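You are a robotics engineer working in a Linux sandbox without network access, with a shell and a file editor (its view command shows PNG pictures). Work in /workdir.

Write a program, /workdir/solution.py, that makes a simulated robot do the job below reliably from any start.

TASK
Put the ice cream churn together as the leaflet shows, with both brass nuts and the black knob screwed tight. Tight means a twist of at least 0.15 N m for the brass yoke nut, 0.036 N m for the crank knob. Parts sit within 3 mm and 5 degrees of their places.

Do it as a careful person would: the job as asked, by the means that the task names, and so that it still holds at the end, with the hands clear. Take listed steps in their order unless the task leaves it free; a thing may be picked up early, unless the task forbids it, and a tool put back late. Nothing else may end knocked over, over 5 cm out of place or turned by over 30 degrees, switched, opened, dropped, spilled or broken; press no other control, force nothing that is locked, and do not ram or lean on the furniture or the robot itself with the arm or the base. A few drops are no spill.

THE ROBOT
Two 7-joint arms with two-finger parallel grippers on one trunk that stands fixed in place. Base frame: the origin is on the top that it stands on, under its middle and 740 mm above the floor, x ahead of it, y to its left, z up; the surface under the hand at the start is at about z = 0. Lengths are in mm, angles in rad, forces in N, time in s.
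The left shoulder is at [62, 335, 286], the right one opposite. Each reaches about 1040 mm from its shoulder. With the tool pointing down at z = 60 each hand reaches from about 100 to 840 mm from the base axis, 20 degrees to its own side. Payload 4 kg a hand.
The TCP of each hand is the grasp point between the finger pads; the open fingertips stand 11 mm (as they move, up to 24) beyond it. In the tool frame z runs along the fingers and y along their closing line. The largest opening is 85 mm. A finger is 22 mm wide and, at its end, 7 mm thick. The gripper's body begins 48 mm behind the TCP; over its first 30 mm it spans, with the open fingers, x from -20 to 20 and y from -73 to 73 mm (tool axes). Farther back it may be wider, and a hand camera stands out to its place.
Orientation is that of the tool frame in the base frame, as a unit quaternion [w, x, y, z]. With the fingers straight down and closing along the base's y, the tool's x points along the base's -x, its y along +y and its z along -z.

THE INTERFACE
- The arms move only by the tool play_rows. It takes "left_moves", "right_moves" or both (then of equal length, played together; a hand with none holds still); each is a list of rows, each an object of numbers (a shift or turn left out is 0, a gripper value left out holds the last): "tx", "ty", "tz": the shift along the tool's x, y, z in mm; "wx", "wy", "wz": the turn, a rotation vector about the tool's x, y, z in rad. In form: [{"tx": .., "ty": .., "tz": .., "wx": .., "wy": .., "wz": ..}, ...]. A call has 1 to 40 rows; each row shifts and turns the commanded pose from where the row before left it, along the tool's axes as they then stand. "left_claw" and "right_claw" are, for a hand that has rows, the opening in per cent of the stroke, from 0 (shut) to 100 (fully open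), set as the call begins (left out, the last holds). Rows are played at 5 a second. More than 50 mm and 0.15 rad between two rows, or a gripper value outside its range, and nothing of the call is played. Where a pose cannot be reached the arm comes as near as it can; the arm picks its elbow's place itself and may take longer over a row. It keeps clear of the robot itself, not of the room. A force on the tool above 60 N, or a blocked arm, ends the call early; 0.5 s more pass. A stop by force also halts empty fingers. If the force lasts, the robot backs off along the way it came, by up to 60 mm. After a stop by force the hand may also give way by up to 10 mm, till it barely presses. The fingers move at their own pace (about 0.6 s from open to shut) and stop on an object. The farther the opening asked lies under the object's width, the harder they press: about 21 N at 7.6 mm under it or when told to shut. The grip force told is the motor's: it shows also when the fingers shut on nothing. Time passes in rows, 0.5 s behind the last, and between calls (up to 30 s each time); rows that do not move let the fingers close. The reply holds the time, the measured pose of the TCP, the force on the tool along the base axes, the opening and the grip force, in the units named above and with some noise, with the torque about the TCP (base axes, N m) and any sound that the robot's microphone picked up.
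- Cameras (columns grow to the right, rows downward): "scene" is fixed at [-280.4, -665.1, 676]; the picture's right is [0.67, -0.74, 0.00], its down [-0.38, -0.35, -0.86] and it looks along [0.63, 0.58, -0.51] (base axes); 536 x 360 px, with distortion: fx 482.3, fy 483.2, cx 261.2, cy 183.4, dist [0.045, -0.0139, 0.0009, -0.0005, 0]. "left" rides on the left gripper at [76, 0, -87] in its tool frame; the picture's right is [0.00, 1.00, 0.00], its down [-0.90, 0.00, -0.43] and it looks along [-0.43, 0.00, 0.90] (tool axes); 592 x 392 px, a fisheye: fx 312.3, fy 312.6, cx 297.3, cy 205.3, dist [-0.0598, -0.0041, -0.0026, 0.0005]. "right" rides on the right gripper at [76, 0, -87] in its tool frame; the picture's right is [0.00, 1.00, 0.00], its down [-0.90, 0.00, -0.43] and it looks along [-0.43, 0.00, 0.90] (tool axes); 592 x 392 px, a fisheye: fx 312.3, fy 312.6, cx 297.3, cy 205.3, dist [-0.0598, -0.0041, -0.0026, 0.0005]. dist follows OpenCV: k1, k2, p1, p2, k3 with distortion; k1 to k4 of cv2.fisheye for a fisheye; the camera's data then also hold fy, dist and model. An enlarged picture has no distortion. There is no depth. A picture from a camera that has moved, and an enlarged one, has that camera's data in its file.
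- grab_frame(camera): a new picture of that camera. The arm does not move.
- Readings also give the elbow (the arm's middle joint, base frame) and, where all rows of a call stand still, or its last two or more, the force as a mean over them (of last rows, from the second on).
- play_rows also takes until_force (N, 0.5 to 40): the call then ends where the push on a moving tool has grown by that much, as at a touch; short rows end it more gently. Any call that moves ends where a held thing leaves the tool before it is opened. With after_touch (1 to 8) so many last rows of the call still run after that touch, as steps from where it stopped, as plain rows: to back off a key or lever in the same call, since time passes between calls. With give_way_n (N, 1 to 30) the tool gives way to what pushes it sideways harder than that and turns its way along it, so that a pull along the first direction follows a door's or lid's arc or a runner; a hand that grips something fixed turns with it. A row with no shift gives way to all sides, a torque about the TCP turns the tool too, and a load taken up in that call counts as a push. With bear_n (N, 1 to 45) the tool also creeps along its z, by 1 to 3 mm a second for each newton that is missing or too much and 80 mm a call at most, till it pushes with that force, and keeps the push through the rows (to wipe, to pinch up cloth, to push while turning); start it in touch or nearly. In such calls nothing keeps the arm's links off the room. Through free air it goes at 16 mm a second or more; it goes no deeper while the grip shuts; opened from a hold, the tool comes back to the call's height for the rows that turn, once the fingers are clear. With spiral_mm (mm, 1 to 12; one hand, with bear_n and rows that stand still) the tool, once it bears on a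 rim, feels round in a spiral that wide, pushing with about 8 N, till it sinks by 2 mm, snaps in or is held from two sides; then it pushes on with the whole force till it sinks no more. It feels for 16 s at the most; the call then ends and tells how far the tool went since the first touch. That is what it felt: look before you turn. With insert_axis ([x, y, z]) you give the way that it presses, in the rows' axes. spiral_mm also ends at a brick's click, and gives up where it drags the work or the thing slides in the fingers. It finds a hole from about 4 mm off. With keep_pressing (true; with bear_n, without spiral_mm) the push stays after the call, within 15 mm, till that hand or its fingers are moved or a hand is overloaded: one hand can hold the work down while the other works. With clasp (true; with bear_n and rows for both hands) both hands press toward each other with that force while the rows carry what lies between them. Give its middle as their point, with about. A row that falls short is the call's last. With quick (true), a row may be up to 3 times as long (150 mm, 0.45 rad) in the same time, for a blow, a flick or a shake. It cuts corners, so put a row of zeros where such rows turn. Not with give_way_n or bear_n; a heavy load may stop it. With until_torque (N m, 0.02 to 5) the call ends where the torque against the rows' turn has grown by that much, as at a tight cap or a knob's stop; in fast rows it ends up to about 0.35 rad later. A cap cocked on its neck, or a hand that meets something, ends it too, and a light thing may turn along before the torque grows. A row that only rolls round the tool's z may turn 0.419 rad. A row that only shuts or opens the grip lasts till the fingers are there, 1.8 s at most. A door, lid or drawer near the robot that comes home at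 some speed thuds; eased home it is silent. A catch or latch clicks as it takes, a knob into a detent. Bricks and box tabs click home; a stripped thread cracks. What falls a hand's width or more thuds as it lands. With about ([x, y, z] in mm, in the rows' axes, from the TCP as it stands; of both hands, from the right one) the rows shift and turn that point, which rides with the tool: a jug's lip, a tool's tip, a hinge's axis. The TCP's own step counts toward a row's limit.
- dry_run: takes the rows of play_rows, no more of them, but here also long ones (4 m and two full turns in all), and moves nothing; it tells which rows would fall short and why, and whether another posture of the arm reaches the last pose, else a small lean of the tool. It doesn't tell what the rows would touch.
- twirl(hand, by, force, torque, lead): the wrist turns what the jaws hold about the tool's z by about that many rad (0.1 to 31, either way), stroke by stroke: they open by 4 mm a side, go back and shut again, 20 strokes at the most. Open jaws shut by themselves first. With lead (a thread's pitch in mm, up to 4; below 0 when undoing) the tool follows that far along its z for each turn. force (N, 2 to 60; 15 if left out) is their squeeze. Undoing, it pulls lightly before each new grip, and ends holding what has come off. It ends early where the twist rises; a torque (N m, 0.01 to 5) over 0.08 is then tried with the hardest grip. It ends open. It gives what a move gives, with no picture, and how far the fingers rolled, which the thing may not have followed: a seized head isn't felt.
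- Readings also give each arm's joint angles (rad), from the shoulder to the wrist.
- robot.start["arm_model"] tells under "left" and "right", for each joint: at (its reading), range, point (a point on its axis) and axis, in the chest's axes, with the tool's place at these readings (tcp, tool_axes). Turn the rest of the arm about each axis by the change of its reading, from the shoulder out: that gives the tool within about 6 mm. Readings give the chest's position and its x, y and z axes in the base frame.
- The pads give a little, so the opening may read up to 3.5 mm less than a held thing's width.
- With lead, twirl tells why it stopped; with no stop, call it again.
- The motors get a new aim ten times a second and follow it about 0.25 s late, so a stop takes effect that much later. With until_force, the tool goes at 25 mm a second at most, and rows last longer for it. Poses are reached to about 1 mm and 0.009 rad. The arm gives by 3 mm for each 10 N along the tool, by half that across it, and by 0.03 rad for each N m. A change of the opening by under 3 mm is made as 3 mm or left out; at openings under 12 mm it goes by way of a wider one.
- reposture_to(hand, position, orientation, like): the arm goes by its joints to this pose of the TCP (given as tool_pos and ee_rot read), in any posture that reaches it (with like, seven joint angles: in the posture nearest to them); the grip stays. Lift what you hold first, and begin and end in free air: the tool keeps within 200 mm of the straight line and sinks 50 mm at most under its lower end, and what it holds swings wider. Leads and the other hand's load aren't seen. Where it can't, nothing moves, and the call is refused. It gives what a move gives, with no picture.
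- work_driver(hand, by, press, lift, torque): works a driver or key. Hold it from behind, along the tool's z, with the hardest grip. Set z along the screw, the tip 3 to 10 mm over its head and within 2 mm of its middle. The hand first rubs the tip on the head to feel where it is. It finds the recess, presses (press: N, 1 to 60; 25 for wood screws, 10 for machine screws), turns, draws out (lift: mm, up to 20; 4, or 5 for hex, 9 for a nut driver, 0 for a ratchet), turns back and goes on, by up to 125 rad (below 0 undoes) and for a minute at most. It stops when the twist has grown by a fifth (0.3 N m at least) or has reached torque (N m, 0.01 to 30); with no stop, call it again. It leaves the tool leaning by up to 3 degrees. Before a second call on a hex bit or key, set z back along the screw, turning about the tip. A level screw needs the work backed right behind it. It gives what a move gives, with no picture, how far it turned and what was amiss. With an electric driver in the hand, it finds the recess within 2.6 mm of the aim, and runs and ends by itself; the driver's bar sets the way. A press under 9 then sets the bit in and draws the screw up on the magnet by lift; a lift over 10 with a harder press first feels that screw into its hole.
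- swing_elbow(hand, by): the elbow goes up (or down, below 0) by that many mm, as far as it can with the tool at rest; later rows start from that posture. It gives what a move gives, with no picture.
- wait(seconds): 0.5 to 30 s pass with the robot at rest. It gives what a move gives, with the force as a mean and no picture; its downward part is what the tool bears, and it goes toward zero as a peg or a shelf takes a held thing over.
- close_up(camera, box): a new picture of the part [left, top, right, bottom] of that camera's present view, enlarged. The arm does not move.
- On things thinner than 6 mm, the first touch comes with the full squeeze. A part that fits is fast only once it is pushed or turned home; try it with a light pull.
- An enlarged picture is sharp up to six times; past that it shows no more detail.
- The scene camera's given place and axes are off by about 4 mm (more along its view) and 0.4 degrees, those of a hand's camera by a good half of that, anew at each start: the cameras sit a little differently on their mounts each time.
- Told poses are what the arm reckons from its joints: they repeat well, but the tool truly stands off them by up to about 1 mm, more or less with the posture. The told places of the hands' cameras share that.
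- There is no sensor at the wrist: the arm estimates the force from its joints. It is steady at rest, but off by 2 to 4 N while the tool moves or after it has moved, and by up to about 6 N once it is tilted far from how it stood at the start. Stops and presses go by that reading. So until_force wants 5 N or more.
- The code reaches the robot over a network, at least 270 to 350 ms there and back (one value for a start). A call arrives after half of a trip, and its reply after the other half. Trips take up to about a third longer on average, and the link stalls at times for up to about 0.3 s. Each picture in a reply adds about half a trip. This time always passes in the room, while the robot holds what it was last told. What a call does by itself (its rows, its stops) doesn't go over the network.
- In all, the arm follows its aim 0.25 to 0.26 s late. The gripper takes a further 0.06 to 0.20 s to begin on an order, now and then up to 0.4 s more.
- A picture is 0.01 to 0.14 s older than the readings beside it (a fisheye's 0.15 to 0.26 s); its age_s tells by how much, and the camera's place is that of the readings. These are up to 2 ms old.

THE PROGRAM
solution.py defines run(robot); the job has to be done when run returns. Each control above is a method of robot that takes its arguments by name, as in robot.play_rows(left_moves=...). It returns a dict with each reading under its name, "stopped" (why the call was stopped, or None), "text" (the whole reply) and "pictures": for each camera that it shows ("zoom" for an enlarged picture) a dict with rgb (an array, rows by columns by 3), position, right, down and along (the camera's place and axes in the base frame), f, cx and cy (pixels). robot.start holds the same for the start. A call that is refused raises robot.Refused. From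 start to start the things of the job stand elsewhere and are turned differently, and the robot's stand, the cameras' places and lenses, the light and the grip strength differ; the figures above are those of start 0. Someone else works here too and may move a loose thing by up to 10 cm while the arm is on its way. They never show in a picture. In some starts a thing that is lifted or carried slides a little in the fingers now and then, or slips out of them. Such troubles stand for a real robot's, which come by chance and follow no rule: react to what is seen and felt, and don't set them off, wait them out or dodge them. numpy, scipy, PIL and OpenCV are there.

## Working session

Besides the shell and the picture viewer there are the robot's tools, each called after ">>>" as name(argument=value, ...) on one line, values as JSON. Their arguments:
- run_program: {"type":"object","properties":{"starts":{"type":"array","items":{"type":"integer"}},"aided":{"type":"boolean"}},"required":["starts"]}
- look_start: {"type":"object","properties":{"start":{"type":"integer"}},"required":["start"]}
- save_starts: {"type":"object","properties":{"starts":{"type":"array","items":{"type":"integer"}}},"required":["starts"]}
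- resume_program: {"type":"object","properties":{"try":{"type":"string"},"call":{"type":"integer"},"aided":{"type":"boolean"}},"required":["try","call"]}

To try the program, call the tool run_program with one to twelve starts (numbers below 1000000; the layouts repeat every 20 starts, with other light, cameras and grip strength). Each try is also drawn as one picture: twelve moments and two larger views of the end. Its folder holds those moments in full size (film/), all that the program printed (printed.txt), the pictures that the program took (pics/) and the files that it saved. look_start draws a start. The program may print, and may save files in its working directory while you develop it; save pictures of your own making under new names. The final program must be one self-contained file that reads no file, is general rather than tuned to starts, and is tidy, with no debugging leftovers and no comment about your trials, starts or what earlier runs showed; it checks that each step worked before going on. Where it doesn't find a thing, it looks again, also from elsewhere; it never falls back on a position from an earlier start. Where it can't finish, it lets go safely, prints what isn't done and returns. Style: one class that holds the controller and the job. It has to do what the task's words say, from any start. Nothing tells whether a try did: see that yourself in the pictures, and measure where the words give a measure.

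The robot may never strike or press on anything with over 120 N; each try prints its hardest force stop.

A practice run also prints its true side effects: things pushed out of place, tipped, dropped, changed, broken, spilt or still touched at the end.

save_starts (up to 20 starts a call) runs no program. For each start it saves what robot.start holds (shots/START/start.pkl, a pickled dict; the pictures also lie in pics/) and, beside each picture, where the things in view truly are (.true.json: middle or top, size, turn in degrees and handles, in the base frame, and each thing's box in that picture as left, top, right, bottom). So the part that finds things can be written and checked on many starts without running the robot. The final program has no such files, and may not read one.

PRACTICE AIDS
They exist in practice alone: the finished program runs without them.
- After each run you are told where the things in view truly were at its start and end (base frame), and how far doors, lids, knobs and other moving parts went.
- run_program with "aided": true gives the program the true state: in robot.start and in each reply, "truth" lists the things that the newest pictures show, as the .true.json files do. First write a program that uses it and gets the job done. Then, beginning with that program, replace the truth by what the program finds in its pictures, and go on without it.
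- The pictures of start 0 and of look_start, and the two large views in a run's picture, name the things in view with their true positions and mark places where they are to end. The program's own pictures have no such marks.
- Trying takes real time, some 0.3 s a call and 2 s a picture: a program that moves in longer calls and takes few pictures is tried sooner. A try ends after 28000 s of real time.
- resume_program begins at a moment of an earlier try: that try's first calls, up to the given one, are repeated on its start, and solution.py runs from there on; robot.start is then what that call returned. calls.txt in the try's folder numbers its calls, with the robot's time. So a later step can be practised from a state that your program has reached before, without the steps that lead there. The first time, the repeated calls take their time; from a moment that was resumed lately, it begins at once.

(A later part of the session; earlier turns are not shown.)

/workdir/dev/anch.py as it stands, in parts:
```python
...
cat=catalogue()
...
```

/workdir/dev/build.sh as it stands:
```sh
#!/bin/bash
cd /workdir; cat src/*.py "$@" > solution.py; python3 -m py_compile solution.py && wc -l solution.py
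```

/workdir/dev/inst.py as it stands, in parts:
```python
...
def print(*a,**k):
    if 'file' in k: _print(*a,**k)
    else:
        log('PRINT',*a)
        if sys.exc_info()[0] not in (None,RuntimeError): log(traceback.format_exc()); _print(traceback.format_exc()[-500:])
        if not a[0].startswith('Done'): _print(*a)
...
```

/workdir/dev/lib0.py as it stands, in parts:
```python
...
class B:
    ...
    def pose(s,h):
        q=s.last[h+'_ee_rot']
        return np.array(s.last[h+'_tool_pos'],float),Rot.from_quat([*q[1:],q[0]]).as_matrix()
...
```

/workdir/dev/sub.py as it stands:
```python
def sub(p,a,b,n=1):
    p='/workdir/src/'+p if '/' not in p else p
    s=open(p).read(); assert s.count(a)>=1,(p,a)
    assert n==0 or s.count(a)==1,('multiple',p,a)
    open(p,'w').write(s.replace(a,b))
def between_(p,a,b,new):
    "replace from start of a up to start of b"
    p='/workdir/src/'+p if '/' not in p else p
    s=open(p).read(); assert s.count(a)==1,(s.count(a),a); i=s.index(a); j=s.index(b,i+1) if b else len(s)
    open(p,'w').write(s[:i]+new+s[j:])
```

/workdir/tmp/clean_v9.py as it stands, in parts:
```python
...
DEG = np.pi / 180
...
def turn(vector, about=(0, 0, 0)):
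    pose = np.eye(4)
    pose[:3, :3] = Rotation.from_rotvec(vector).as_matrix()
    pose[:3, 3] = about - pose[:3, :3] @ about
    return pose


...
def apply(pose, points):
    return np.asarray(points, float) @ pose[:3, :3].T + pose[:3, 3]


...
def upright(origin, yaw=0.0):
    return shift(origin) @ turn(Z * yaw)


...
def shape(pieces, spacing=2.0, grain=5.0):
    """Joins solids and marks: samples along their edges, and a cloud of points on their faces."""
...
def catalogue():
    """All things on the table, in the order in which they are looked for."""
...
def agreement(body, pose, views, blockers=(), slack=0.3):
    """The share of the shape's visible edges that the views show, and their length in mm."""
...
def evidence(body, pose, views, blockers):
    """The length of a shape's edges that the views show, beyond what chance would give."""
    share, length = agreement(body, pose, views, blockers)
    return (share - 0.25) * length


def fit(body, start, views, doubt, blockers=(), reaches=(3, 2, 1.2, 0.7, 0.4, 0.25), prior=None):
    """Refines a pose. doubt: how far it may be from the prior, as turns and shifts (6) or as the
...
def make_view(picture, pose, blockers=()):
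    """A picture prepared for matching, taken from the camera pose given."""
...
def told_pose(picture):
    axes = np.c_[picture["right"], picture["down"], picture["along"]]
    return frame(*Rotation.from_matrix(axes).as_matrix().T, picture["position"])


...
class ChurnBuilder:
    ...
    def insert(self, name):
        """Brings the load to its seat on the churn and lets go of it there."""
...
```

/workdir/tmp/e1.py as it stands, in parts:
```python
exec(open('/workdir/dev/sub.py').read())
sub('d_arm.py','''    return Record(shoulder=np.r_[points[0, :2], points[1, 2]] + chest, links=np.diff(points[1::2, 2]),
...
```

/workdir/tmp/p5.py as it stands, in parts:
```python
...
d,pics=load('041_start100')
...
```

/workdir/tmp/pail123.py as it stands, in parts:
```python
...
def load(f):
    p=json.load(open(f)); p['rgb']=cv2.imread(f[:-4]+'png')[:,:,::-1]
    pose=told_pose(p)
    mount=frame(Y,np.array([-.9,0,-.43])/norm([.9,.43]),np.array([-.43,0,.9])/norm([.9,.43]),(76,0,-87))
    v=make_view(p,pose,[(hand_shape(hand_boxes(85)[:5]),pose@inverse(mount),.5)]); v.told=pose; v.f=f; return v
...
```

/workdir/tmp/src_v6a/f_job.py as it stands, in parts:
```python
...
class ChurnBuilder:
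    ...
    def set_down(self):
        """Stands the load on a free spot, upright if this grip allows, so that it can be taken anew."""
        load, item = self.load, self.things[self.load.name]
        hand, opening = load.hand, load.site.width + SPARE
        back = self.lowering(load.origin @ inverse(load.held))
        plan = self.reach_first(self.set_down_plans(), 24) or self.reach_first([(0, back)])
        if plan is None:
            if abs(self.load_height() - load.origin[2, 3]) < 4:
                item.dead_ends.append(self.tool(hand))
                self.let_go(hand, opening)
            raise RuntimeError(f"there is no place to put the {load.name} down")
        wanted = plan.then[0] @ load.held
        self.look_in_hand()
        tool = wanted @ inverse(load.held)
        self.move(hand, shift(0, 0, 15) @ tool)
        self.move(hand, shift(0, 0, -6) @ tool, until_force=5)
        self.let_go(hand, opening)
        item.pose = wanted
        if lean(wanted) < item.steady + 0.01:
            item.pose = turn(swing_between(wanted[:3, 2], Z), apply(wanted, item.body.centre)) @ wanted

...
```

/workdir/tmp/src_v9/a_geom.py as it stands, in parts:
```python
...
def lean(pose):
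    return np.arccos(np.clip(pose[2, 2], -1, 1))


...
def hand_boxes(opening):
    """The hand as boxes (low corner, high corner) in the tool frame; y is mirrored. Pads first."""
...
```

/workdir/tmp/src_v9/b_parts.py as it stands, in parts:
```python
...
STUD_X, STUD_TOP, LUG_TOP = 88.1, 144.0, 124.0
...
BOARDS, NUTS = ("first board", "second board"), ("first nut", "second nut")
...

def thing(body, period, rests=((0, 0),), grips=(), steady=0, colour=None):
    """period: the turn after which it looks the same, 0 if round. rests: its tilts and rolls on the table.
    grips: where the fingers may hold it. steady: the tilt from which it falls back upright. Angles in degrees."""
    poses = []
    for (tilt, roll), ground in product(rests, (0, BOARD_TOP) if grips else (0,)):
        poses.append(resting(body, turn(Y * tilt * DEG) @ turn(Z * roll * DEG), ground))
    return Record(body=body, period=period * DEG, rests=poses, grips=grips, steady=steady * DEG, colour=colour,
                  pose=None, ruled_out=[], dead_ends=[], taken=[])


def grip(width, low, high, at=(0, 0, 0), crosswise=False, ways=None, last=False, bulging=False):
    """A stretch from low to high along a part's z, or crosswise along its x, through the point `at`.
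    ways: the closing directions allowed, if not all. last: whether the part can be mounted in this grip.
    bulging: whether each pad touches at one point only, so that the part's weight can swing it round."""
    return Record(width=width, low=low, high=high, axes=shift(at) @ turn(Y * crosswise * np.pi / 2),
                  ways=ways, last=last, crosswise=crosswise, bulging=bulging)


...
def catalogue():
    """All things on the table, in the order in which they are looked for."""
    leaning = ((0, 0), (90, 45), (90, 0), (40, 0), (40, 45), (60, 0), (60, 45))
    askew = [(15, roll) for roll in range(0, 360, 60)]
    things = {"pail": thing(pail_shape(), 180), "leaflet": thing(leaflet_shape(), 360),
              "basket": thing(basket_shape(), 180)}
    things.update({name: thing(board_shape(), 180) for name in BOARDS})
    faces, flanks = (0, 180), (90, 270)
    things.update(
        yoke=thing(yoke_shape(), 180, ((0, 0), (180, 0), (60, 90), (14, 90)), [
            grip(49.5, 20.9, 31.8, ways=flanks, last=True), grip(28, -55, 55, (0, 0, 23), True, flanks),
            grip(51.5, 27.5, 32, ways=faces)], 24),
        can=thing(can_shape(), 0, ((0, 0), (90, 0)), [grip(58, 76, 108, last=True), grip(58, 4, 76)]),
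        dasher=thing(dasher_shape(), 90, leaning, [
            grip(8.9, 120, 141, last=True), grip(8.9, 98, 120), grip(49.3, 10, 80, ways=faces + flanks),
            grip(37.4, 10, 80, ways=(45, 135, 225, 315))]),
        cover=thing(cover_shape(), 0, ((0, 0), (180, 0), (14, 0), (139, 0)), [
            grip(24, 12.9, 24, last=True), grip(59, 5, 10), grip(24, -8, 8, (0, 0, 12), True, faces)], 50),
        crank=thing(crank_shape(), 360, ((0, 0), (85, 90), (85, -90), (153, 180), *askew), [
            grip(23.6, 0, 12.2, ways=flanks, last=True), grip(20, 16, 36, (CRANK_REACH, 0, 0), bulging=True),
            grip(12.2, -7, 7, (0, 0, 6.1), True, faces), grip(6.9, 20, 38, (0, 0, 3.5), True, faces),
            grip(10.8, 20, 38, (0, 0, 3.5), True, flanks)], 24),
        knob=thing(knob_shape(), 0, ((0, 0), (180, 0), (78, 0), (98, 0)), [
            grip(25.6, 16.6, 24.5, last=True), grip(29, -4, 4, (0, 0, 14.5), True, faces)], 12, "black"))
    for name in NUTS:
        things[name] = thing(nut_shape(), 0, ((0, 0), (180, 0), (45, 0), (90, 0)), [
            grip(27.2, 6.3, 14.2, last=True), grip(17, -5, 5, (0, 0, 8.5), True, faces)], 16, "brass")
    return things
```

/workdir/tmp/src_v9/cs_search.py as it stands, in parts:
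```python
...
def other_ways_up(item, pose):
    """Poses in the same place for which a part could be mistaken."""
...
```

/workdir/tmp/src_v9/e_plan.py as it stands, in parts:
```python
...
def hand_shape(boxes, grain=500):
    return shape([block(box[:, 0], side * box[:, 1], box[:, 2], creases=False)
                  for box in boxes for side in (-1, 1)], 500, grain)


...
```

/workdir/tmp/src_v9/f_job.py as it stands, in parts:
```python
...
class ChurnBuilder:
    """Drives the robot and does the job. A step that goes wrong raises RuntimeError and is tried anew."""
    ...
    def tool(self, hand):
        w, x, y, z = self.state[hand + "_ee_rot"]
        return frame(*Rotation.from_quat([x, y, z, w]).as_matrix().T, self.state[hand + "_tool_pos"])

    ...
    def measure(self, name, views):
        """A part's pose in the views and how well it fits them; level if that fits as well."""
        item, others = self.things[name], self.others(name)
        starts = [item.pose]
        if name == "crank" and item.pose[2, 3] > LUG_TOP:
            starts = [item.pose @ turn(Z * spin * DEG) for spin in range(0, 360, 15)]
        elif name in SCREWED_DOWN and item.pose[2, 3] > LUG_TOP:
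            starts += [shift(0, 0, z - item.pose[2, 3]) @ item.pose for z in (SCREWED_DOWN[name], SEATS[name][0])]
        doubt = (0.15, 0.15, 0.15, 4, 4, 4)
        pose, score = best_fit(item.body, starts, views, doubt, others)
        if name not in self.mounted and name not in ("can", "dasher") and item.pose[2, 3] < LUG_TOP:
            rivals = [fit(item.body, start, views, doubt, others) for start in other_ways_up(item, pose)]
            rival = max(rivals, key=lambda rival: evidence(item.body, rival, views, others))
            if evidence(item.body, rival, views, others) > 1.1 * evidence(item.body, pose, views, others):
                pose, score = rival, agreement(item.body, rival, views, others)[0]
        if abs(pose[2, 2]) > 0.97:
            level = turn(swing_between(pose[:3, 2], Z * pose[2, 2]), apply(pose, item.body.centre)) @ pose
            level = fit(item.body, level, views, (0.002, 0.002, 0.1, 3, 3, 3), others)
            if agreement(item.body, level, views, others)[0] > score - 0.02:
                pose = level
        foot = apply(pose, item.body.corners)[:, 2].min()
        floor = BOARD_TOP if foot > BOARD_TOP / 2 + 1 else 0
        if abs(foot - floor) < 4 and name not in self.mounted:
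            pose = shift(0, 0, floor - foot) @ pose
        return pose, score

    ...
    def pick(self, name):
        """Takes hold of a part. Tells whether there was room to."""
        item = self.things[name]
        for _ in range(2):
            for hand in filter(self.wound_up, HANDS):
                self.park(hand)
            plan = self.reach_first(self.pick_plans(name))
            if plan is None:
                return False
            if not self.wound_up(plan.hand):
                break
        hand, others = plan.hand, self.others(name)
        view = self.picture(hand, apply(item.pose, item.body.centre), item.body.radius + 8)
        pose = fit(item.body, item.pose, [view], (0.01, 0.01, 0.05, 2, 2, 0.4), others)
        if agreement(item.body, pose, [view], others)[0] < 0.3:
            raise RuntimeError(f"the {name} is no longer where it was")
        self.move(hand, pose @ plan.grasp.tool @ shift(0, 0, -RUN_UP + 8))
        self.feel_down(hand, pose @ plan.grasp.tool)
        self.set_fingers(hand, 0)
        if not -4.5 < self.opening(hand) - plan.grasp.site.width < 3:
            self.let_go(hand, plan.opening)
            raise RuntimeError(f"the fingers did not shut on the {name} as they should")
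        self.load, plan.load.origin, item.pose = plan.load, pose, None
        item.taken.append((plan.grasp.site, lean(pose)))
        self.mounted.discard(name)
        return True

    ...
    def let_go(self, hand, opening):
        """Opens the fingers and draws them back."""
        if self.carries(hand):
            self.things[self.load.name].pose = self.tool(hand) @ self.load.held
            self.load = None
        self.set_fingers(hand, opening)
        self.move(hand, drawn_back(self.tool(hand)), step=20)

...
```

View /workdir/tmp/m178.png

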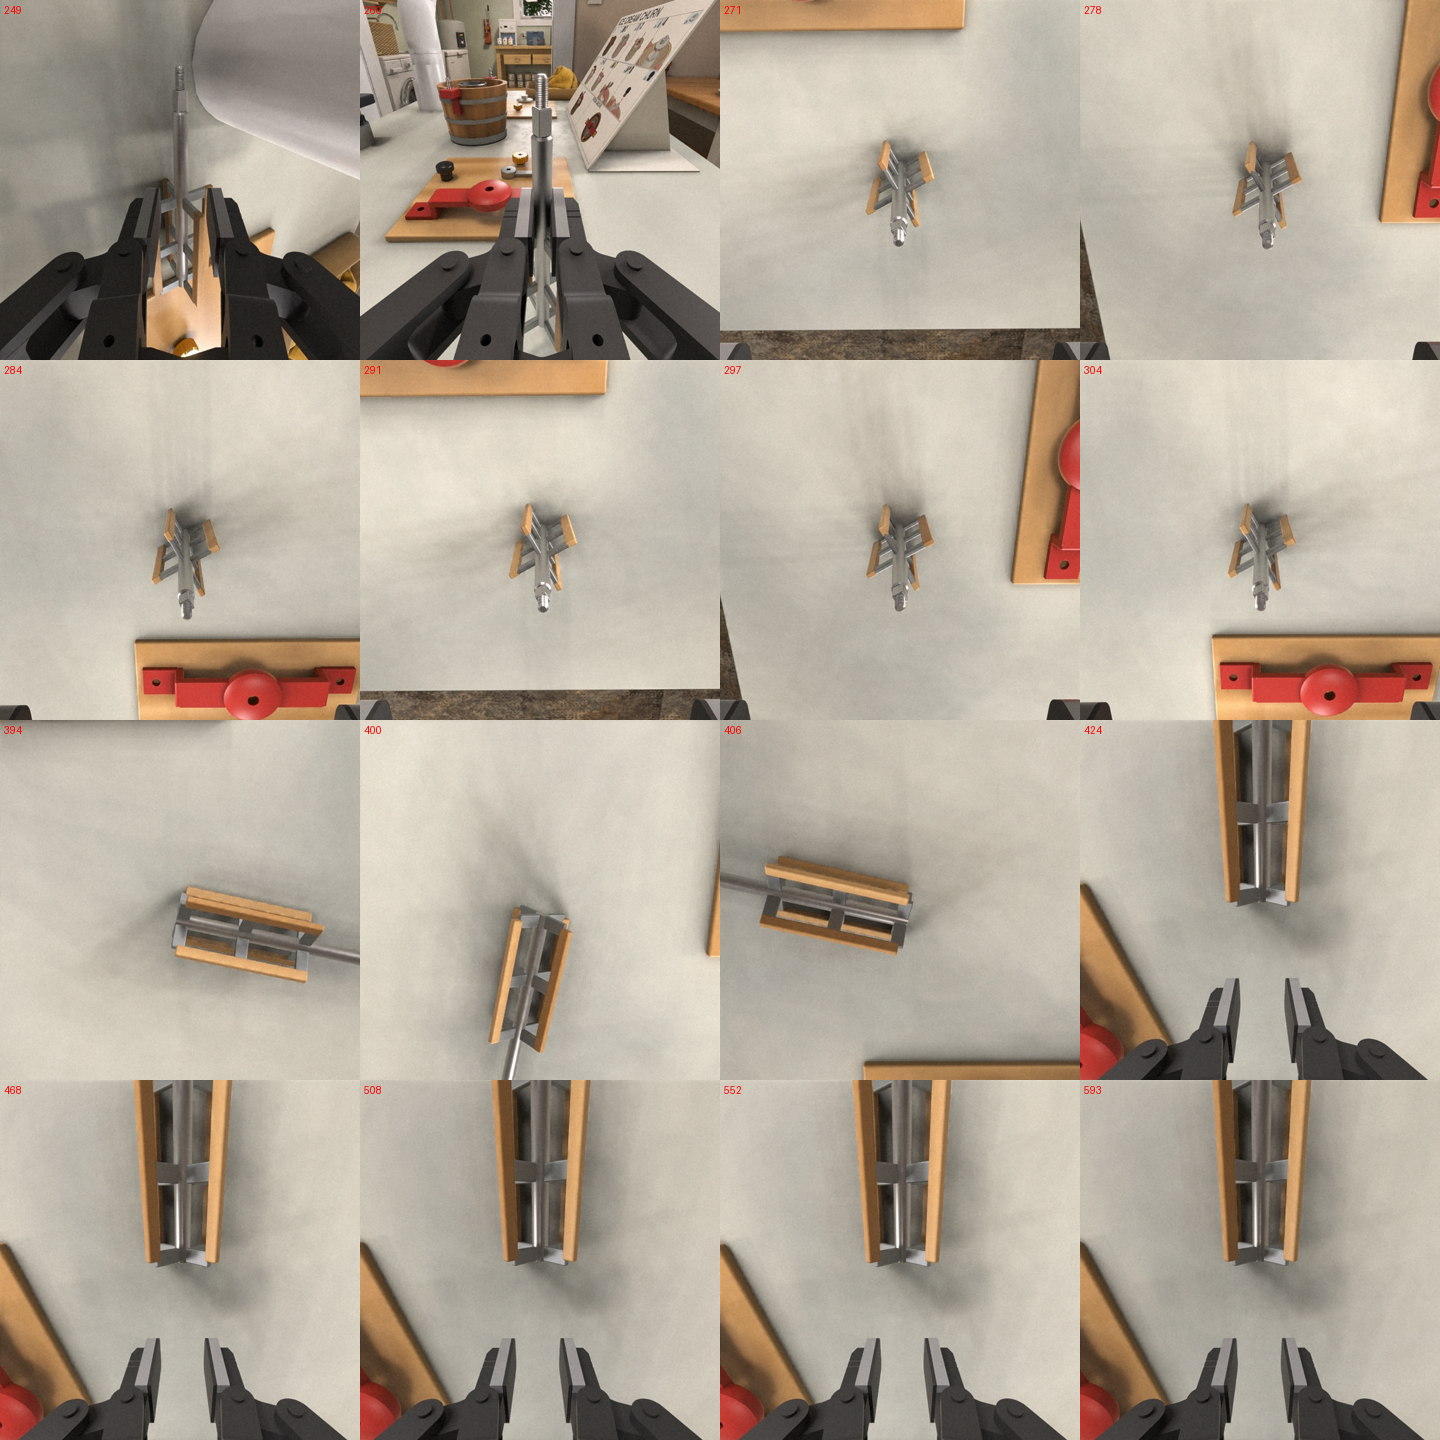

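```bash
cd /workdir; sed -n 108,189p src/cs_search.py; cat dev/sub.py; cat dev/stress.py; cat runs/052_start178/pics/394_zoom.json 2>/dev/null | head -c 900; ls runs/052_start178/pics | grep -v png | head
```

```text
        if norm(apply(where, other.centre) - apply(pose, body.centre)) < other.radius + body.radius:
            local = apply(inverse(where), points)
            for piece in other.solids:
                inside |= (local @ piece.planes[:, :3].T + piece.planes[:, 3]).max(1) < 1.5
    return inside.mean()


def alike(body, pose, other):
    """Whether a shape lies in about the same place and the same way up at both poses."""
    return norm(apply(pose, body.centre) - apply(other, body.centre)) < 8 and pose[:3, 2] @ other[:3, 2] > 0.9


def colour_of(body, pose, views):
    """Tells "black" if the middle of a thing is far darker than the rest, "brass" if it lacks blue."""
    points = apply(pose, 0.3 * body.centre + 0.7 * body.cloud[::len(body.cloud) // 60 + 1])
    shades = [np.median(sample(view.image, project(view, points)[None])[0], axis=0)
              / np.median(view.image[::9, ::9].max(-1)) for view in views]
    red, _, blue = np.transpose(shades)
    return "black" if np.median(red) < 0.45 else "brass" if (blue / red).min() < 0.42 else None


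def with_lugs(pose, views):
    """A pose of the pail, turned if the views show its red lugs elsewhere."""
    lugs = [(x, y, LUG_TOP) for x in (-97, -79, 79, 97) for y in range(-12, 13, 3)]
    poses = [pose @ turn(Z * spin * DEG) for spin in range(180)]
    points = np.array([apply(turned, lugs) for turned in poses])
    redness = np.zeros(len(poses))
    for view in views:
        pixels = project(view, points.reshape(-1, 3)).reshape(len(poses), -1, 2)
        red, green, _ = np.moveaxis(sample(view.image, pixels), -1, 0)
        redness += (in_picture(view, pixels) & (red > 1.6 * green + 10)).mean(1)
    return poses[redness.argmax()] if redness.max() > 1.3 * redness[0] + 0.3 else pose


def tumbles(item):
    """Attitudes all round, in which a fallen part may lean on something."""
    poses = []
    for tilt in np.arange(20, 180, 20) * DEG:
        count = max(1, round(item.period * np.sin(tilt) / 0.42))
        poses += [resting(item.body, turn(Y * tilt) @ turn(Z * item.period * k / count), 3) for k in range(count)]
    return poses


def other_ways_up(item, pose):
    """Poses in the same place for which a part could be mistaken."""
    poses = [pose @ turn(X * np.pi, item.body.centre)]
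    place = apply(pose, item.body.centre) * (1, 1, 0)
    for rest in () if item.period else item.rests:
        poses += [upright(place, yaw * DEG) @ rest for yaw in range(0, 360 if abs(rest[2, 2]) < 0.999 else 1, 45)]
    return poses


def search(volume, views, item, rests, others, boards):
    """The pose of a thing that the views bear out best, clear of the others, and how well they do."""
    body = item.body
    doubt = (0.15, 0.15, 0.15, 4, 4, 5) if item.grips else (0.002, 0.002, 0.1, 3, 3, 0.5)
    best, best_score, tried = None, 0.0, []
    for strength, pose in proposals(volume, item, rests, 40 * len(rests) + 200):
        middle = apply(pose, body.centre)
        if len(tried) > 12 + len(rests) or sum(norm(middle - place) < 25 for place in tried) > 5:
            continue
        if overlap(body, pose, others) > 0.3 or any(alike(body, pose, other) for other in item.ruled_out):
            continue
        tried.append(middle)
        near = sorted(views, key=lambda view: norm(view.pose[:2, 3] - middle[:2]))
        near = [view for view in near if len(visible_edges(body, pose, view, others)) > 12]
        near = near[:4 if item.grips else 6]
        if len(near) < 2:
            continue
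        pose = fit(body, pose, near, doubt, others)
        corners = apply(pose, body.corners)
        foot = (corners[:, 2] - ground(boards, corners, -4)).min()
        share, length = agreement(body, pose, near, others)
        score = (strength + share) * min(1, 1.15 - 3 * overlap(body, pose, others)) * (1 if -5 < foot < 14 else 0.5)
        score *= min(1, 1.5 * length / agreement(body, pose, near)[1])
        if item.colour and colour_of(body, pose, near) != item.colour:
            score *= 0.7
        if score > best_score:
            best, best_score = pose, score
    return best, best_score


def sub(p,a,b,n=1):
    p='/workdir/src/'+p if '/' not in p else p
    s=open(p).read(); assert s.count(a)>=1,(p,a)
    assert n==0 or s.count(a)==1,('multiple',p,a)
    open(p,'w').write(s.replace(a,b))
def between_(p,a,b,new):
    "replace from start of a up to start of b"
    p='/workdir/src/'+p if '/' not in p else p
    s=open(p).read(); assert s.count(a)==1,(s.count(a),a); i=s.index(a); j=s.index(b,i+1) if b else len(s)
    open(p,'w').write(s[:i]+new+s[j:])


# ======== dev: drop test
def _grip(self,name):
    for k in range(6):
        if self.load is not None: self.set_down()
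        self.locate(name)
        if not (plan:=self.pick(name)):
            self.push_clear(name); raise RuntimeError('no hand could get at the '+name)
        if plan.direct: log('DIRECT after',k); return
    raise RuntimeError('no direct grip for the '+name)
def _drop(self,name,rng):
    l=self.load; hand=l.hand; tool=self.tool(hand); pail=self.things['pail'].pose[:3,3]
    cargo=self.cargo(name,l.held)
    way=ways_out(self.scene(),self.arms[hand],tool,self.opening(hand),cargo)[1]
    self.move(hand,*way[0],step=25)
    top=self.tool(hand); to=(pail-top[:3,3])*(1,1,0); d=max(0,norm(to)-125)*rng.uniform(0,1)
    tilt=rng.uniform(.2,.6)*compass(rng.uniform(0,6.28))
    g=shift(unit(to)*d+20*Z)@turn(tilt,top[:3,3])@top
    if not self.can_follow(hand,between(top,g,23)): g=shift(unit(to)*d)@top
    self.move(hand,g,step=23)
    self.load=None; log('DROP',name,ps(g))
    self.move(hand,shift(unit(to)*20)@g,step=10,opening=WIDE_OPEN)
def _build(self):
    rng=np.random.default_rng(int(abs(sum(self.start0['left_tool_pos']))*10)+SEED)
    if not self.persist(self.set_up): return
    res=[]; self.stud_sides=dict(zip(NUTS,(1,-1)))
    for name in rng.permutation(DROPS):
        name=str(name)
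        if time.time()-_T0>LIMIT: break
        if not self.persist(_grip.__get__(self),name): res.append(name+' PRE'); self.persist(self.clear_hands); continue
        try: _drop(self,name,rng)
        except RuntimeError as e: log('dropfail',e)
        ok=self.persist(_grip.__get__(self),name); res.append(name+(' ok' if ok else ' FAIL')); log('RESULT',res[-1])
        self.persist(self.clear_hands)
    _print(res)
Dev.build=_build
DROPS=[*NUTS,'knob','crank','crank','cover','dasher','can','yoke']; SEED=0; LIMIT=2700
{"position": [435.4, -309.4, 344.8], "right": [1.0, -0.0053, 0.002], "down": [-0.0057, -0.9042, 0.427], "along": [-0.0005, -0.427, -0.9042], "f": 850.5, "cx": 296.9, "cy": 511.3, "age_s": 0.183}000_left.json
000_right.json
000_scene.json
014_zoom.json
020_zoom.json
026_zoom.json
032_zoom.json
038_zoom.json
044_zoom.json
049_zoom.json
```

```bash
cd /workdir; mkdir -p tmp; cat > tmp/flip.py <<'E'
import sys,json; sys.path.insert(0,'/workdir')
import numpy as np
from PIL import Image
exec(open('/workdir/tmp/clean_v9.py').read())
def view(i,run='052_start178'):
    d=json.load(open(f'/workdir/runs/{run}/pics/{i:03d}_zoom.json')); d['rgb']=np.array(Image.open(f'/workdir/runs/{run}/pics/{i:03d}_zoom.png').convert('RGB'))
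    return make_view(d,told_pose(d))
T=catalogue(); it=T['dasher']
for ids in ((394,400,406),(438,444,451),(395,401,407)):
    vs=[view(i) for i in ids]
    best=[]
    for yaw in (-20,-13,-6,6,13,20):
      for dx in (-4,0,4):
        st=upright((514+dx,-402,0),yaw*DEG)@it.rests[2]
        p=fit(it.body,st,vs,(.15,.15,.15,4,4,4)); best.append((agreement(it.body,p,vs),p))
    (a,l),p=max(best,key=lambda x:x[0][0])
    print(ids,'true',np.round(apply(p,it.body.centre),1),np.round(p[:3,2],2),'agree %.2f len %.0f ev %.0f'%(a,l,evidence(it.body,p,vs,())))
    q=fit(it.body,p@turn(X*np.pi,42.45*Z),vs,(.15,.15,.15,4,4,4)); a,l=agreement(it.body,q,vs)
    print('   flipped',np.round(apply(q,it.body.centre),1),np.round(q[:3,2],2),'agree %.2f len %.0f ev %.0f'%(a,l,evidence(it.body,q,vs,())))
    r=fit(it.body,q@turn(X*np.pi,42.45*Z),vs,(.15,.15,.15,4,4,4)); a,l=agreement(it.body,r,vs)
    print('   back',np.round(apply(r,it.body.centre),1),'agree %.2f len %.0f ev %.0f'%(a,l,evidence(it.body,r,vs,())))
    print('   picture middle on table', [np.round(v.pose[:3,3]+ (d:=v.pose[:3,:3]@np.r_[(np.array(v.image.shape[1::-1])/2-v.middle)/v.focal,1])*(19-v.pose[2,3])/d[2]) for v in vs])
E
python3 tmp/flip.py
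```

```text
(394, 400, 406) true [ 513.9 -400.4   27.3] [ 0.98 -0.21 -0.01] agree 0.55 len 2710 ev 813
   flipped [ 434.9 -383.4   27.9] [-0.98  0.21 -0.01] agree 0.46 len 3132 ev 667
   back [ 513.4 -400.4   27.9] agree 0.57 len 2782 ev 897
   picture middle on table [array([ 435., -373.,   19.]), array([ 426., -384.,   19.]), array([ 436., -393.,   19.])]
(438, 444, 451) true [ 513.8 -400.3   27.6] [ 0.98 -0.21 -0.01] agree 0.56 len 2710 ev 850
   flipped [ 435.1 -383.2   27.9] [-0.98  0.21 -0.01] agree 0.46 len 3214 ev 688
   back [ 513.3 -400.2   27.8] agree 0.58 len 2707 ev 902
   picture middle on table [array([ 435., -373.,   19.]), array([ 424., -384.,   19.]), array([ 436., -392.,   19.])]
(395, 401, 407) true [ 513.7 -400.7   27.7] [ 0.98 -0.21 -0.01] agree 0.55 len 3153 ev 953
   flipped [ 434.9 -383.6   28.4] [-0.98  0.21 -0.01] agree 0.47 len 3205 ev 715
   back [ 513.3 -400.6   28.3] agree 0.56 len 3166 ev 990
   picture middle on table [array([ 435., -354.,   19.]), array([ 407., -384.,   19.]), array([ 436., -412.,   19.])]
```

```bash
cd /workdir
grep -l "did not shut" runs/*/printed.txt | head -20; grep -h "!! .*did not shut" runs/04*/log.txt runs/05*/log.txt | cut -c1-120 | head -20; echo; cat runs/04[1-9]*/printed.txt runs/05*/printed.txt | grep Setback | sed 's/\(first\|second\) //' | sort | uniq -c | sort -rn | head -40; grep -n "dead_ends\|other_ways_up\|ruled_out" src/*.py
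```

```text
runs/052_start178/printed.txt

     32 Setback: the left hand finds no way aside.
     16 Setback: no hand could get at the nut.
     13 Setback: the crank slipped out of the fingers.
      9 Setback: the nut slipped out of the fingers.
      7 Setback: the nut is no longer where it was.
      7 Setback: the fingers did not shut on the dasher as they should.
      7 Setback: the crank is not to be found.
      7 Setback: no direct grip for the yoke.
      6 Setback: no hand could get at the knob.
      5 Setback: the right hand met something on its way.
      5 Setback: the dasher slipped out of the fingers.
      5 Setback: the can slipped out of the fingers.
      4 Setback: the pail is not to be seen.
      4 Setback: the nut does not come tight.
      4 Setback: the dasher did not go home.
      4 Setback: no hand can get at the crank.
      3 Setback: the place for the knob is not where it was.
      2 Setback: there is no place to put the can down.
      2 Setback: the left hand met something on its way.
      2 Setback: the left arm stopped short: out of reach.
      2 Setback: the knob is no longer where it was.
      2 Setback: the crank does not stay in its place.
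      2 Setback: the cover slipped out of the fingers.
      2 Setback: no hand could get at the crank.
      1 Setback: the yoke is no longer where it was.
      1 Setback: the knob slipped out of the fingers.
      1 Setback: the dasher is no longer where it was.
      1 Setback: the crank is no longer where it was.
      1 Setback: the cover is no longer where it was.
      1 Setback: the can is no longer where it was.
      1 Setback: the can cannot be mounted in this grip.
      1 Setback: no hand could get at the can.
src/b_parts.py:126:                  pose=None, ruled_out=[], dead_ends=[], taken=[])
src/cs_search.py:151:def other_ways_up(item, pose):
src/cs_search.py:169:        if overlap(body, pose, others) > 0.3 or any(alike(body, pose, other) for other in item.ruled_out):
src/f_job.py:420:        item.ruled_out, item.pose = [item.pose, *item.ruled_out[:1]], None
src/f_job.py:450:            rivals = [fit(item.body, start, views, doubt, others) for start in other_ways_up(item, pose)]
src/f_job.py:475:                    item.ruled_out = []
src/f_job.py:541:                cost = side.cost + effort + 5 * sum(angle_between(side.tool, tool) < 0.2 for tool in item.dead_ends)
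src/f_job.py:609:            item.dead_ends.append(load.origin @ inverse(load.held))
src/f_job.py:612:            if not (plan := self.reach_first([(0, lowering(hand, item.dead_ends[-1]))])):
```

```bash
cd /workdir; cat > tmp/ed.py <<'E'
exec(open('/workdir/dev/sub.py').read())
sub('b_parts.py','''def thing(body, period, rests=((0, 0),), grips=(), steady=0, colour=None):''','''def thing(body, period, rests=((0, 0),), grips=(), steady=0, colour=None, pivot=None):''')
sub('b_parts.py','''steady: the tilt from which it falls back upright. Angles in degrees."""''','''steady: the tilt from which it falls back upright. Angles in degrees.
    pivot: the point about which, turned over, it looks most as before, if that is not its middle."""''')
sub('b_parts.py','''                  pose=None, ruled_out=[], dead_ends=[], taken=[])''','''                  pivot=body.centre if pivot is None else pivot, pose=None, ruled_out=[], dead_ends=[], taken=[])''')
sub('b_parts.py','''grip(37.4, 10, 80, ways=(45, 135, 225, 315))]),''','''grip(37.4, 10, 80, ways=(45, 135, 225, 315))], pivot=42.4 * Z),''')
sub('cs_search.py','''    poses = [pose @ turn(X * np.pi, item.body.centre)]''','''    poses = [pose @ turn(X * np.pi, item.pivot)]''')
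sub('f_job.py','''name not in ("can", "dasher") and item.pose[2, 3] < LUG_TOP''','''name != "can" and item.pose[2, 3] < LUG_TOP''')
sub('f_job.py','''            self.let_go(hand, plan.opening)
            raise RuntimeError(f"the fingers did not shut''','''            item.dead_ends.append(self.tool(hand))
            self.let_go(hand, plan.opening)
            raise RuntimeError(f"the fingers did not shut''')
E
python3 tmp/ed.py; dev/build.sh; diff tmp/clean_v9.py solution.py
cat > tmp/flip2.py <<'E'
import sys,json,glob,pickle
import numpy as np
from PIL import Image
exec(open('/workdir/solution.py').read())
def view(i,run):
    d=json.load(open(f'/workdir/runs/{run}/pics/{i:03d}_zoom.json')); d['rgb']=np.array(Image.open(f'/workdir/runs/{run}/pics/{i:03d}_zoom.png').convert('RGB'))
    return make_view(d,told_pose(d))
b=ChurnBuilder.__new__(ChurnBuilder); b.things=catalogue(); b.mounted=set(); it=b.things['dasher']
for ids in ((394,400,406),(438,444,451),(479,485,491),(523,529,535),(563,570,576)):
    vs=[view(i,'052_start178') for i in ids]
    true=upright((514,-401,0),-12*DEG)@it.rests[2]
    for tag,st in (('from flipped',true@turn(X*np.pi,42.4*Z)),('from true',true)):
        it.pose=st; p,s=b.measure('dasher',vs); print(ids,tag,np.round(apply(p,it.body.centre)),np.round(p[:3,2],2),round(s,2))
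E
python3 tmp/flip2.py
```

```text
2016 solution.py
365c365
< def thing(body, period, rests=((0, 0),), grips=(), steady=0, colour=None):
---
> def thing(body, period, rests=((0, 0),), grips=(), steady=0, colour=None, pivot=None):
367c367,368
<     grips: where the fingers may hold it. steady: the tilt from which it falls back upright. Angles in degrees."""
---
>     grips: where the fingers may hold it. steady: the tilt from which it falls back upright. Angles in degrees.
>     pivot: the point about which, turned over, it looks most as before, if that is not its middle."""
372c373
<                   pose=None, ruled_out=[], dead_ends=[], taken=[])
---
>                   pivot=body.centre if pivot is None else pivot, pose=None, ruled_out=[], dead_ends=[], taken=[])
404c405
<             grip(37.4, 10, 80, ways=(45, 135, 225, 315))]),
---
>             grip(37.4, 10, 80, ways=(45, 135, 225, 315))], pivot=42.4 * Z),
737c738
<     poses = [pose @ turn(X * np.pi, item.body.centre)]
---
>     poses = [pose @ turn(X * np.pi, item.pivot)]
1502c1503
<         if name not in self.mounted and name not in ("can", "dasher") and item.pose[2, 3] < LUG_TOP:
---
>         if name not in self.mounted and name != "can" and item.pose[2, 3] < LUG_TOP:
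1580a1582
>             item.dead_ends.append(self.tool(hand))
(394, 400, 406) from flipped [ 513. -400.   28.] [ 0.98 -0.21 -0.01] 0.57
(394, 400, 406) from true [ 435. -383.   28.] [-0.98  0.21 -0.01] 0.46
(438, 444, 451) from flipped [ 514. -400.   28.] [ 0.98 -0.21 -0.01] 0.57
(438, 444, 451) from true [ 435. -383.   28.] [-0.98  0.21 -0.01] 0.46
(479, 485, 491) from flipped [ 513. -400.   28.] [ 0.98 -0.21 -0.01] 0.54
(479, 485, 491) from true [ 514. -402.   20.] [ 0.98 -0.21 -0.01] 0.43
(523, 529, 535) from flipped [ 514. -401.   28.] [ 0.98 -0.21 -0.01] 0.53
(523, 529, 535) from true [ 514. -402.   20.] [ 0.98 -0.21 -0.01] 0.42
(563, 570, 576) from flipped [ 514. -400.   28.] [ 0.98 -0.21 -0.01] 0.56
(563, 570, 576) from true [ 435. -384.   28.] [-0.98  0.21 -0.01] 0.44
```

```bash
cd /workdir; cat dev/resurvey.py | head -50; ls runs/050_start141 | head -30; ls runs/*/m0*.pkl | wc -l
```

```text
exec(open('/workdir/dev/anch.py').read().split("def study")[0])
exec(open('/workdir/dev/vis.py').read().split('def load')[0])
import time
class R: pass
def builder(s):
    r=R(); r.start=pickle.load(open(f'/workdir/shots/{s%20}/start.pkl','rb')); return ChurnBuilder(r)
def surveys(run):
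    d,pics=load(run); out=[]; cur=[]; ks=sorted(pics)
    for k in ks:
        j=json.load(open(pics[k]))
        if abs(j['position'][2]-448)<4: cur.append(k)
        elif cur: out.append(cur); cur=[]
    if cur: out.append(cur)
    return pics,out
def views_of(b,pics,ks):
    vs=[]
    for k in ks:
        v=view(pics[k]); tool=v.told@inverse(b.cameras['left'].mount)
        v.blockers=[(hand_shape(hand_boxes(85)[:5]),tool,0.5)]; vs.append(v)
    return vs
calls.txt
ck_0114step_181.80_1918.2.pkl
ck_0145insert_263.00_1035.4.pkl
ck_0164locate_298.20_716.2.pkl
ck_0183step_326.50_820.4.pkl
ck_0224locate_411.50_1044.3.pkl
ck_0252insert_454.50_1080.9.pkl
ck_0271locate_491.00_757.1.pkl
ck_0290step_518.50_819.1.pkl
ck_0323insert_590.90_1936.7.pkl
ck_0342locate_621.00_1833.6.pkl
ck_0361step_642.90_1897.2.pkl
ck_0388insert_694.50_1482.4.pkl
ck_0407locate_725.90_1851.0.pkl
ck_0426step_755.40_1922.0.pkl
ck_0457insert_827.40_428.3.pkl
ck_0476locate_854.40_647.5.pkl
ck_0569locate_1083.50_640.2.pkl
ck_0598locate_1151.50_643.5.pkl
ck_0617step_1180.80_707.8.pkl
ck_0648insert_1253.30_1859.2.pkl
ck_0667locate_1282.90_1947.5.pkl
ck_0740locate_1497.30_1940.5.pkl
ck_0769locate_1561.00_1945.2.pkl
ck_0788step_1582.90_2009.2.pkl
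ck_0821locate_1665.80_643.1.pkl
ck_0840step_1690.50_707.5.pkl
ck_0882locate_1778.30_1592.7.pkl
ck_0910insert_1824.30_1489.5.pkl
ck_0929locate_1858.40_1858.0.pkl
573
```

```bash
cd /workdir; cat > tmp/ed.py <<'E'
exec(open('/workdir/dev/sub.py').read())
sub('cs_search.py','''def search(volume,''','''def right_way_up(item, pose, views, doubt, others):
    """The pose, or one for which it could be mistaken if the views bear that out clearly better."""
    for _ in range(2):
        rivals = [fit(item.body, start, views, doubt, others) for start in other_ways_up(item, pose)]
        rival = max(rivals, key=lambda rival: evidence(item.body, rival, views, others))
        if evidence(item.body, rival, views, others) <= 1.1 * evidence(item.body, pose, views, others):
            break
        pose = rival
    return pose


def search(volume,''')
between_('f_job.py','''            rivals = [fit(item.body, start, views, doubt, others) for start in other_ways_up''','''        if abs(pose[2, 2]) > 0.97:''','''            pose = right_way_up(item, pose, views, doubt, others)
            score = agreement(item.body, pose, views, others)[0]
''')
E
python3 tmp/ed.py; dev/build.sh; python3 tmp/flip2.py; sed -n 1,30p dev/anch.py
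```

```text
2025 solution.py
(394, 400, 406) from flipped [ 513. -400.   28.] [ 0.98 -0.21 -0.01] 0.57
(394, 400, 406) from true [ 513. -400.   28.] [ 0.98 -0.21 -0.01] 0.57
(438, 444, 451) from flipped [ 514. -400.   28.] [ 0.98 -0.21 -0.01] 0.57
(438, 444, 451) from true [ 513. -400.   28.] [ 0.98 -0.21 -0.01] 0.58
(479, 485, 491) from flipped [ 513. -400.   28.] [ 0.98 -0.21 -0.01] 0.54
(479, 485, 491) from true [ 514. -402.   20.] [ 0.98 -0.21 -0.01] 0.43
(523, 529, 535) from flipped [ 514. -401.   28.] [ 0.98 -0.21 -0.01] 0.53
(523, 529, 535) from true [ 514. -402.   20.] [ 0.98 -0.21 -0.01] 0.42
(563, 570, 576) from flipped [ 514. -400.   28.] [ 0.98 -0.21 -0.01] 0.56
(563, 570, 576) from true [ 513. -400.   28.] [ 0.98 -0.21 -0.  ] 0.57
import sys,glob,json,pickle,re,os
src=''.join(open(f).read() for f in sorted(glob.glob('/workdir/src/*.py')))
exec(src)
from PIL import Image
np.set_printoptions(precision=2,suppress=True,linewidth=200)
def load(run):
    d='/workdir/runs/'+run
    calls=[l.split() for l in open(d+'/calls.txt')]
    cu=[int(c[0]) for c in calls if c[-1]=='close_up']
    pics=sorted(glob.glob(d+'/pics/*_zoom.json'),key=lambda p:int(os.path.basename(p).split('_')[0]))
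    assert len(cu)==len(pics),(len(cu),len(pics))
    return d,dict(zip(cu,pics))
def view(path):
    p=json.load(open(path)); p['rgb']=np.array(Image.open(path[:-5]+'.png').convert('RGB'))
    v=make_view(p,told_pose(p)); v.told=told_pose(p); return v
cat=catalogue()
def study(run,names=('nut','knob')):
    d,pics=load(run)
    cks=sorted((int(os.path.basename(f)[3:7]),f) for f in glob.glob(d+'/ck_*.pkl'))
    for l in open(d+'/log.txt'):
        m=re.match(r'\[(\d+) .*measure -> (.*?) \(([-\d.]+),([-\d.]+),([-\d.]+) l.*?h(-?\d+)\) ([\d.]+) err\[(.*?)\]',l)
        if not m or not any(n in m[2] for n in names) or float(m[5])<100: continue
        n=int(m[1]); name=m[2]; z=float(m[5]); err=np.array(m[8].split(),float)
        ck=[f for k,f in cks if k<=n]
        if not ck: continue
        c=pickle.load(open(ck[-1],'rb'))
        ids=[k for k in sorted(pics) if k<=n][-6:]
        if ids[1]!=ids[0]+1 or ids[0]<n-40: continue
        vs=[view(pics[k]) for k in ids]
        nxt=[f for k,f in cks if k>=n]
```

```bash
cd /workdir; cat > tmp/flip3.py <<'E'
exec(open('/workdir/dev/anch.py').read().split("def study")[0])
import time
it=cat['dasher']; n=bad=0; ratios=[]
for f in sorted(glob.glob('/workdir/runs/*/m[0-9]*.pkl')):
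    try: m=pickle.load(open(f,'rb'))
    except Exception as e: continue
    if m['name']!='dasher' or 'dasher' in m['mounted']: continue
    run=f.split('/')[-2]
    try: d,pics=load(run); vs=[]
    except AssertionError: continue
    try:
      for k,pose,tool,op in m['views']:
        v=view(pics[k]); v.pose=pose; v.blockers=[(hand_shape(hand_boxes(op)[:5]),tool,.5)]; vs.append(v)
    except KeyError: continue
    others=[(cat[k].body,p,.5) for k,p in m['poses'].items() if p is not None and k not in (*BOARDS,'dasher')]
    D=(.15,.15,.15,4,4,4); p=fit(it.body,m['poses']['dasher'],vs,D,others)
    q=fit(it.body,p@turn(X*np.pi,it.pivot),vs,D,others); r=right_way_up(it,p,vs,D,others); r2=right_way_up(it,q,vs,D,others)
    e,e2=evidence(it.body,p,vs,others),evidence(it.body,q,vs,others)
    print(run,f[-9:],'lean %.0f'%(lean(p)/DEG),'ev %.0f flipped %.0f'%(e,e2),'kept' if r is p else 'CHANGED', 'back' if r2[:3,2]@p[:3,2]>.9 else 'NOT BACK')
E
timeout 550 python3 tmp/flip3.py
```

```text
042_start42 m0319.pkl lean 0 ev 487 flipped 395 kept back
046_start48 m0493.pkl lean 0 ev 520 flipped 389 kept back
046_start48 m0591.pkl lean 90 ev 1232 flipped 858 kept back
046_start50 m0549.pkl lean 90 ev 1235 flipped 836 kept back
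046_start50 m0589.pkl lean 0 ev 546 flipped 422 kept back
046_start50 m0688.pkl lean 90 ev 1194 flipped 875 kept back
046_start50 m0729.pkl lean 0 ev 516 flipped 400 kept back
046_start54 m0136.pkl lean 0 ev 479 flipped 356 kept back
046_start54 m0234.pkl lean 90 ev 968 flipped 661 kept back
046_start55 m0130.pkl lean 0 ev 566 flipped 421 kept back
046_start55 m0230.pkl lean 0 ev 522 flipped 382 kept back
046_start64 m0466.pkl lean 0 ev 583 flipped 424 kept back
046_start64 m0564.pkl lean 98 ev 1149 flipped 847 kept back
046_start64 m0607.pkl lean 0 ev 631 flipped 498 kept back
047_start60 m0300.pkl lean 0 ev 499 flipped 384 kept back
047_start63 m0341.pkl lean 0 ev 569 flipped 410 kept back
047_start66 m0348.pkl lean 0 ev 552 flipped 397 kept back
047_start72 m0203.pkl lean 91 ev 1220 flipped 887 kept back
047_start76 m0201.pkl lean 0 ev 562 flipped 415 kept back
047_start77 m0297.pkl lean 0 ev 526 flipped 419 kept back
047_start77 m0394.pkl lean 0 ev 564 flipped 437 kept back
049_start121 m0203.pkl lean 39 ev 994 flipped 713 kept back
049_start122 m0374.pkl lean 0 ev 570 flipped 446 kept back
049_start122 m0473.pkl lean 0 ev 435 flipped 332 kept back
049_start123 m0260.pkl lean 0 ev 527 flipped 399 kept back
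049_start131 m0246.pkl lean 0 ev 480 flipped 356 kept back
049_start137 m0200.pkl lean 0 ev 485 flipped 355 kept back
049_start138 m0202.pkl lean 90 ev 1391 flipped 1082 kept back
049_start138 m0241.pkl lean 90 ev -412 flipped -355 CHANGED NOT BACK
049_start138 m0261.pkl lean 90 ev 1355 flipped 1039 kept back
049_start138 m0313.pkl lean 0 ev 597 flipped 459 kept back
050_start140 m0203.pkl lean 0 ev 450 flipped 342 kept back
050_start140 m0301.pkl lean 0 ev 525 flipped 397 kept back
050_start141 m0203.pkl lean 39 ev 1033 flipped 751 kept back
050_start141 m0243.pkl lean 0 ev 496 flipped 399 kept back
050_start143 m0259.pkl lean 0 ev 548 flipped 411 kept back
050_start143 m0320.pkl lean 0 ev 570 flipped 415 kept back
050_start146 m0245.pkl lean 0 ev 546 flipped 402 kept back
050_start152 m0204.pkl lean 90 ev 1196 flipped 872 kept back
050_start156 m0201.pkl lean 0 ev 526 flipped 395 kept back
```

```bash
cd /workdir; rm -rf tmp/src_v10; cp -r src tmp/src_v10; dev/build.sh; cp solution.py tmp/clean_v10.py
sed -i "s/if plan.direct: log/if self.load.direct: log/; s/if not (plan:=self.pick(name)):/if not self.pick(name):/; s/^DROPS=.*/DROPS=[NUTS[0],'knob','crank','crank','crank','cover','dasher','dasher','can','yoke']; SEED=7; LIMIT=2300/" dev/stress.py; dev/build.sh dev/inst.py dev/stress.py
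```

```text
2025 solution.py
2256 solution.py
```

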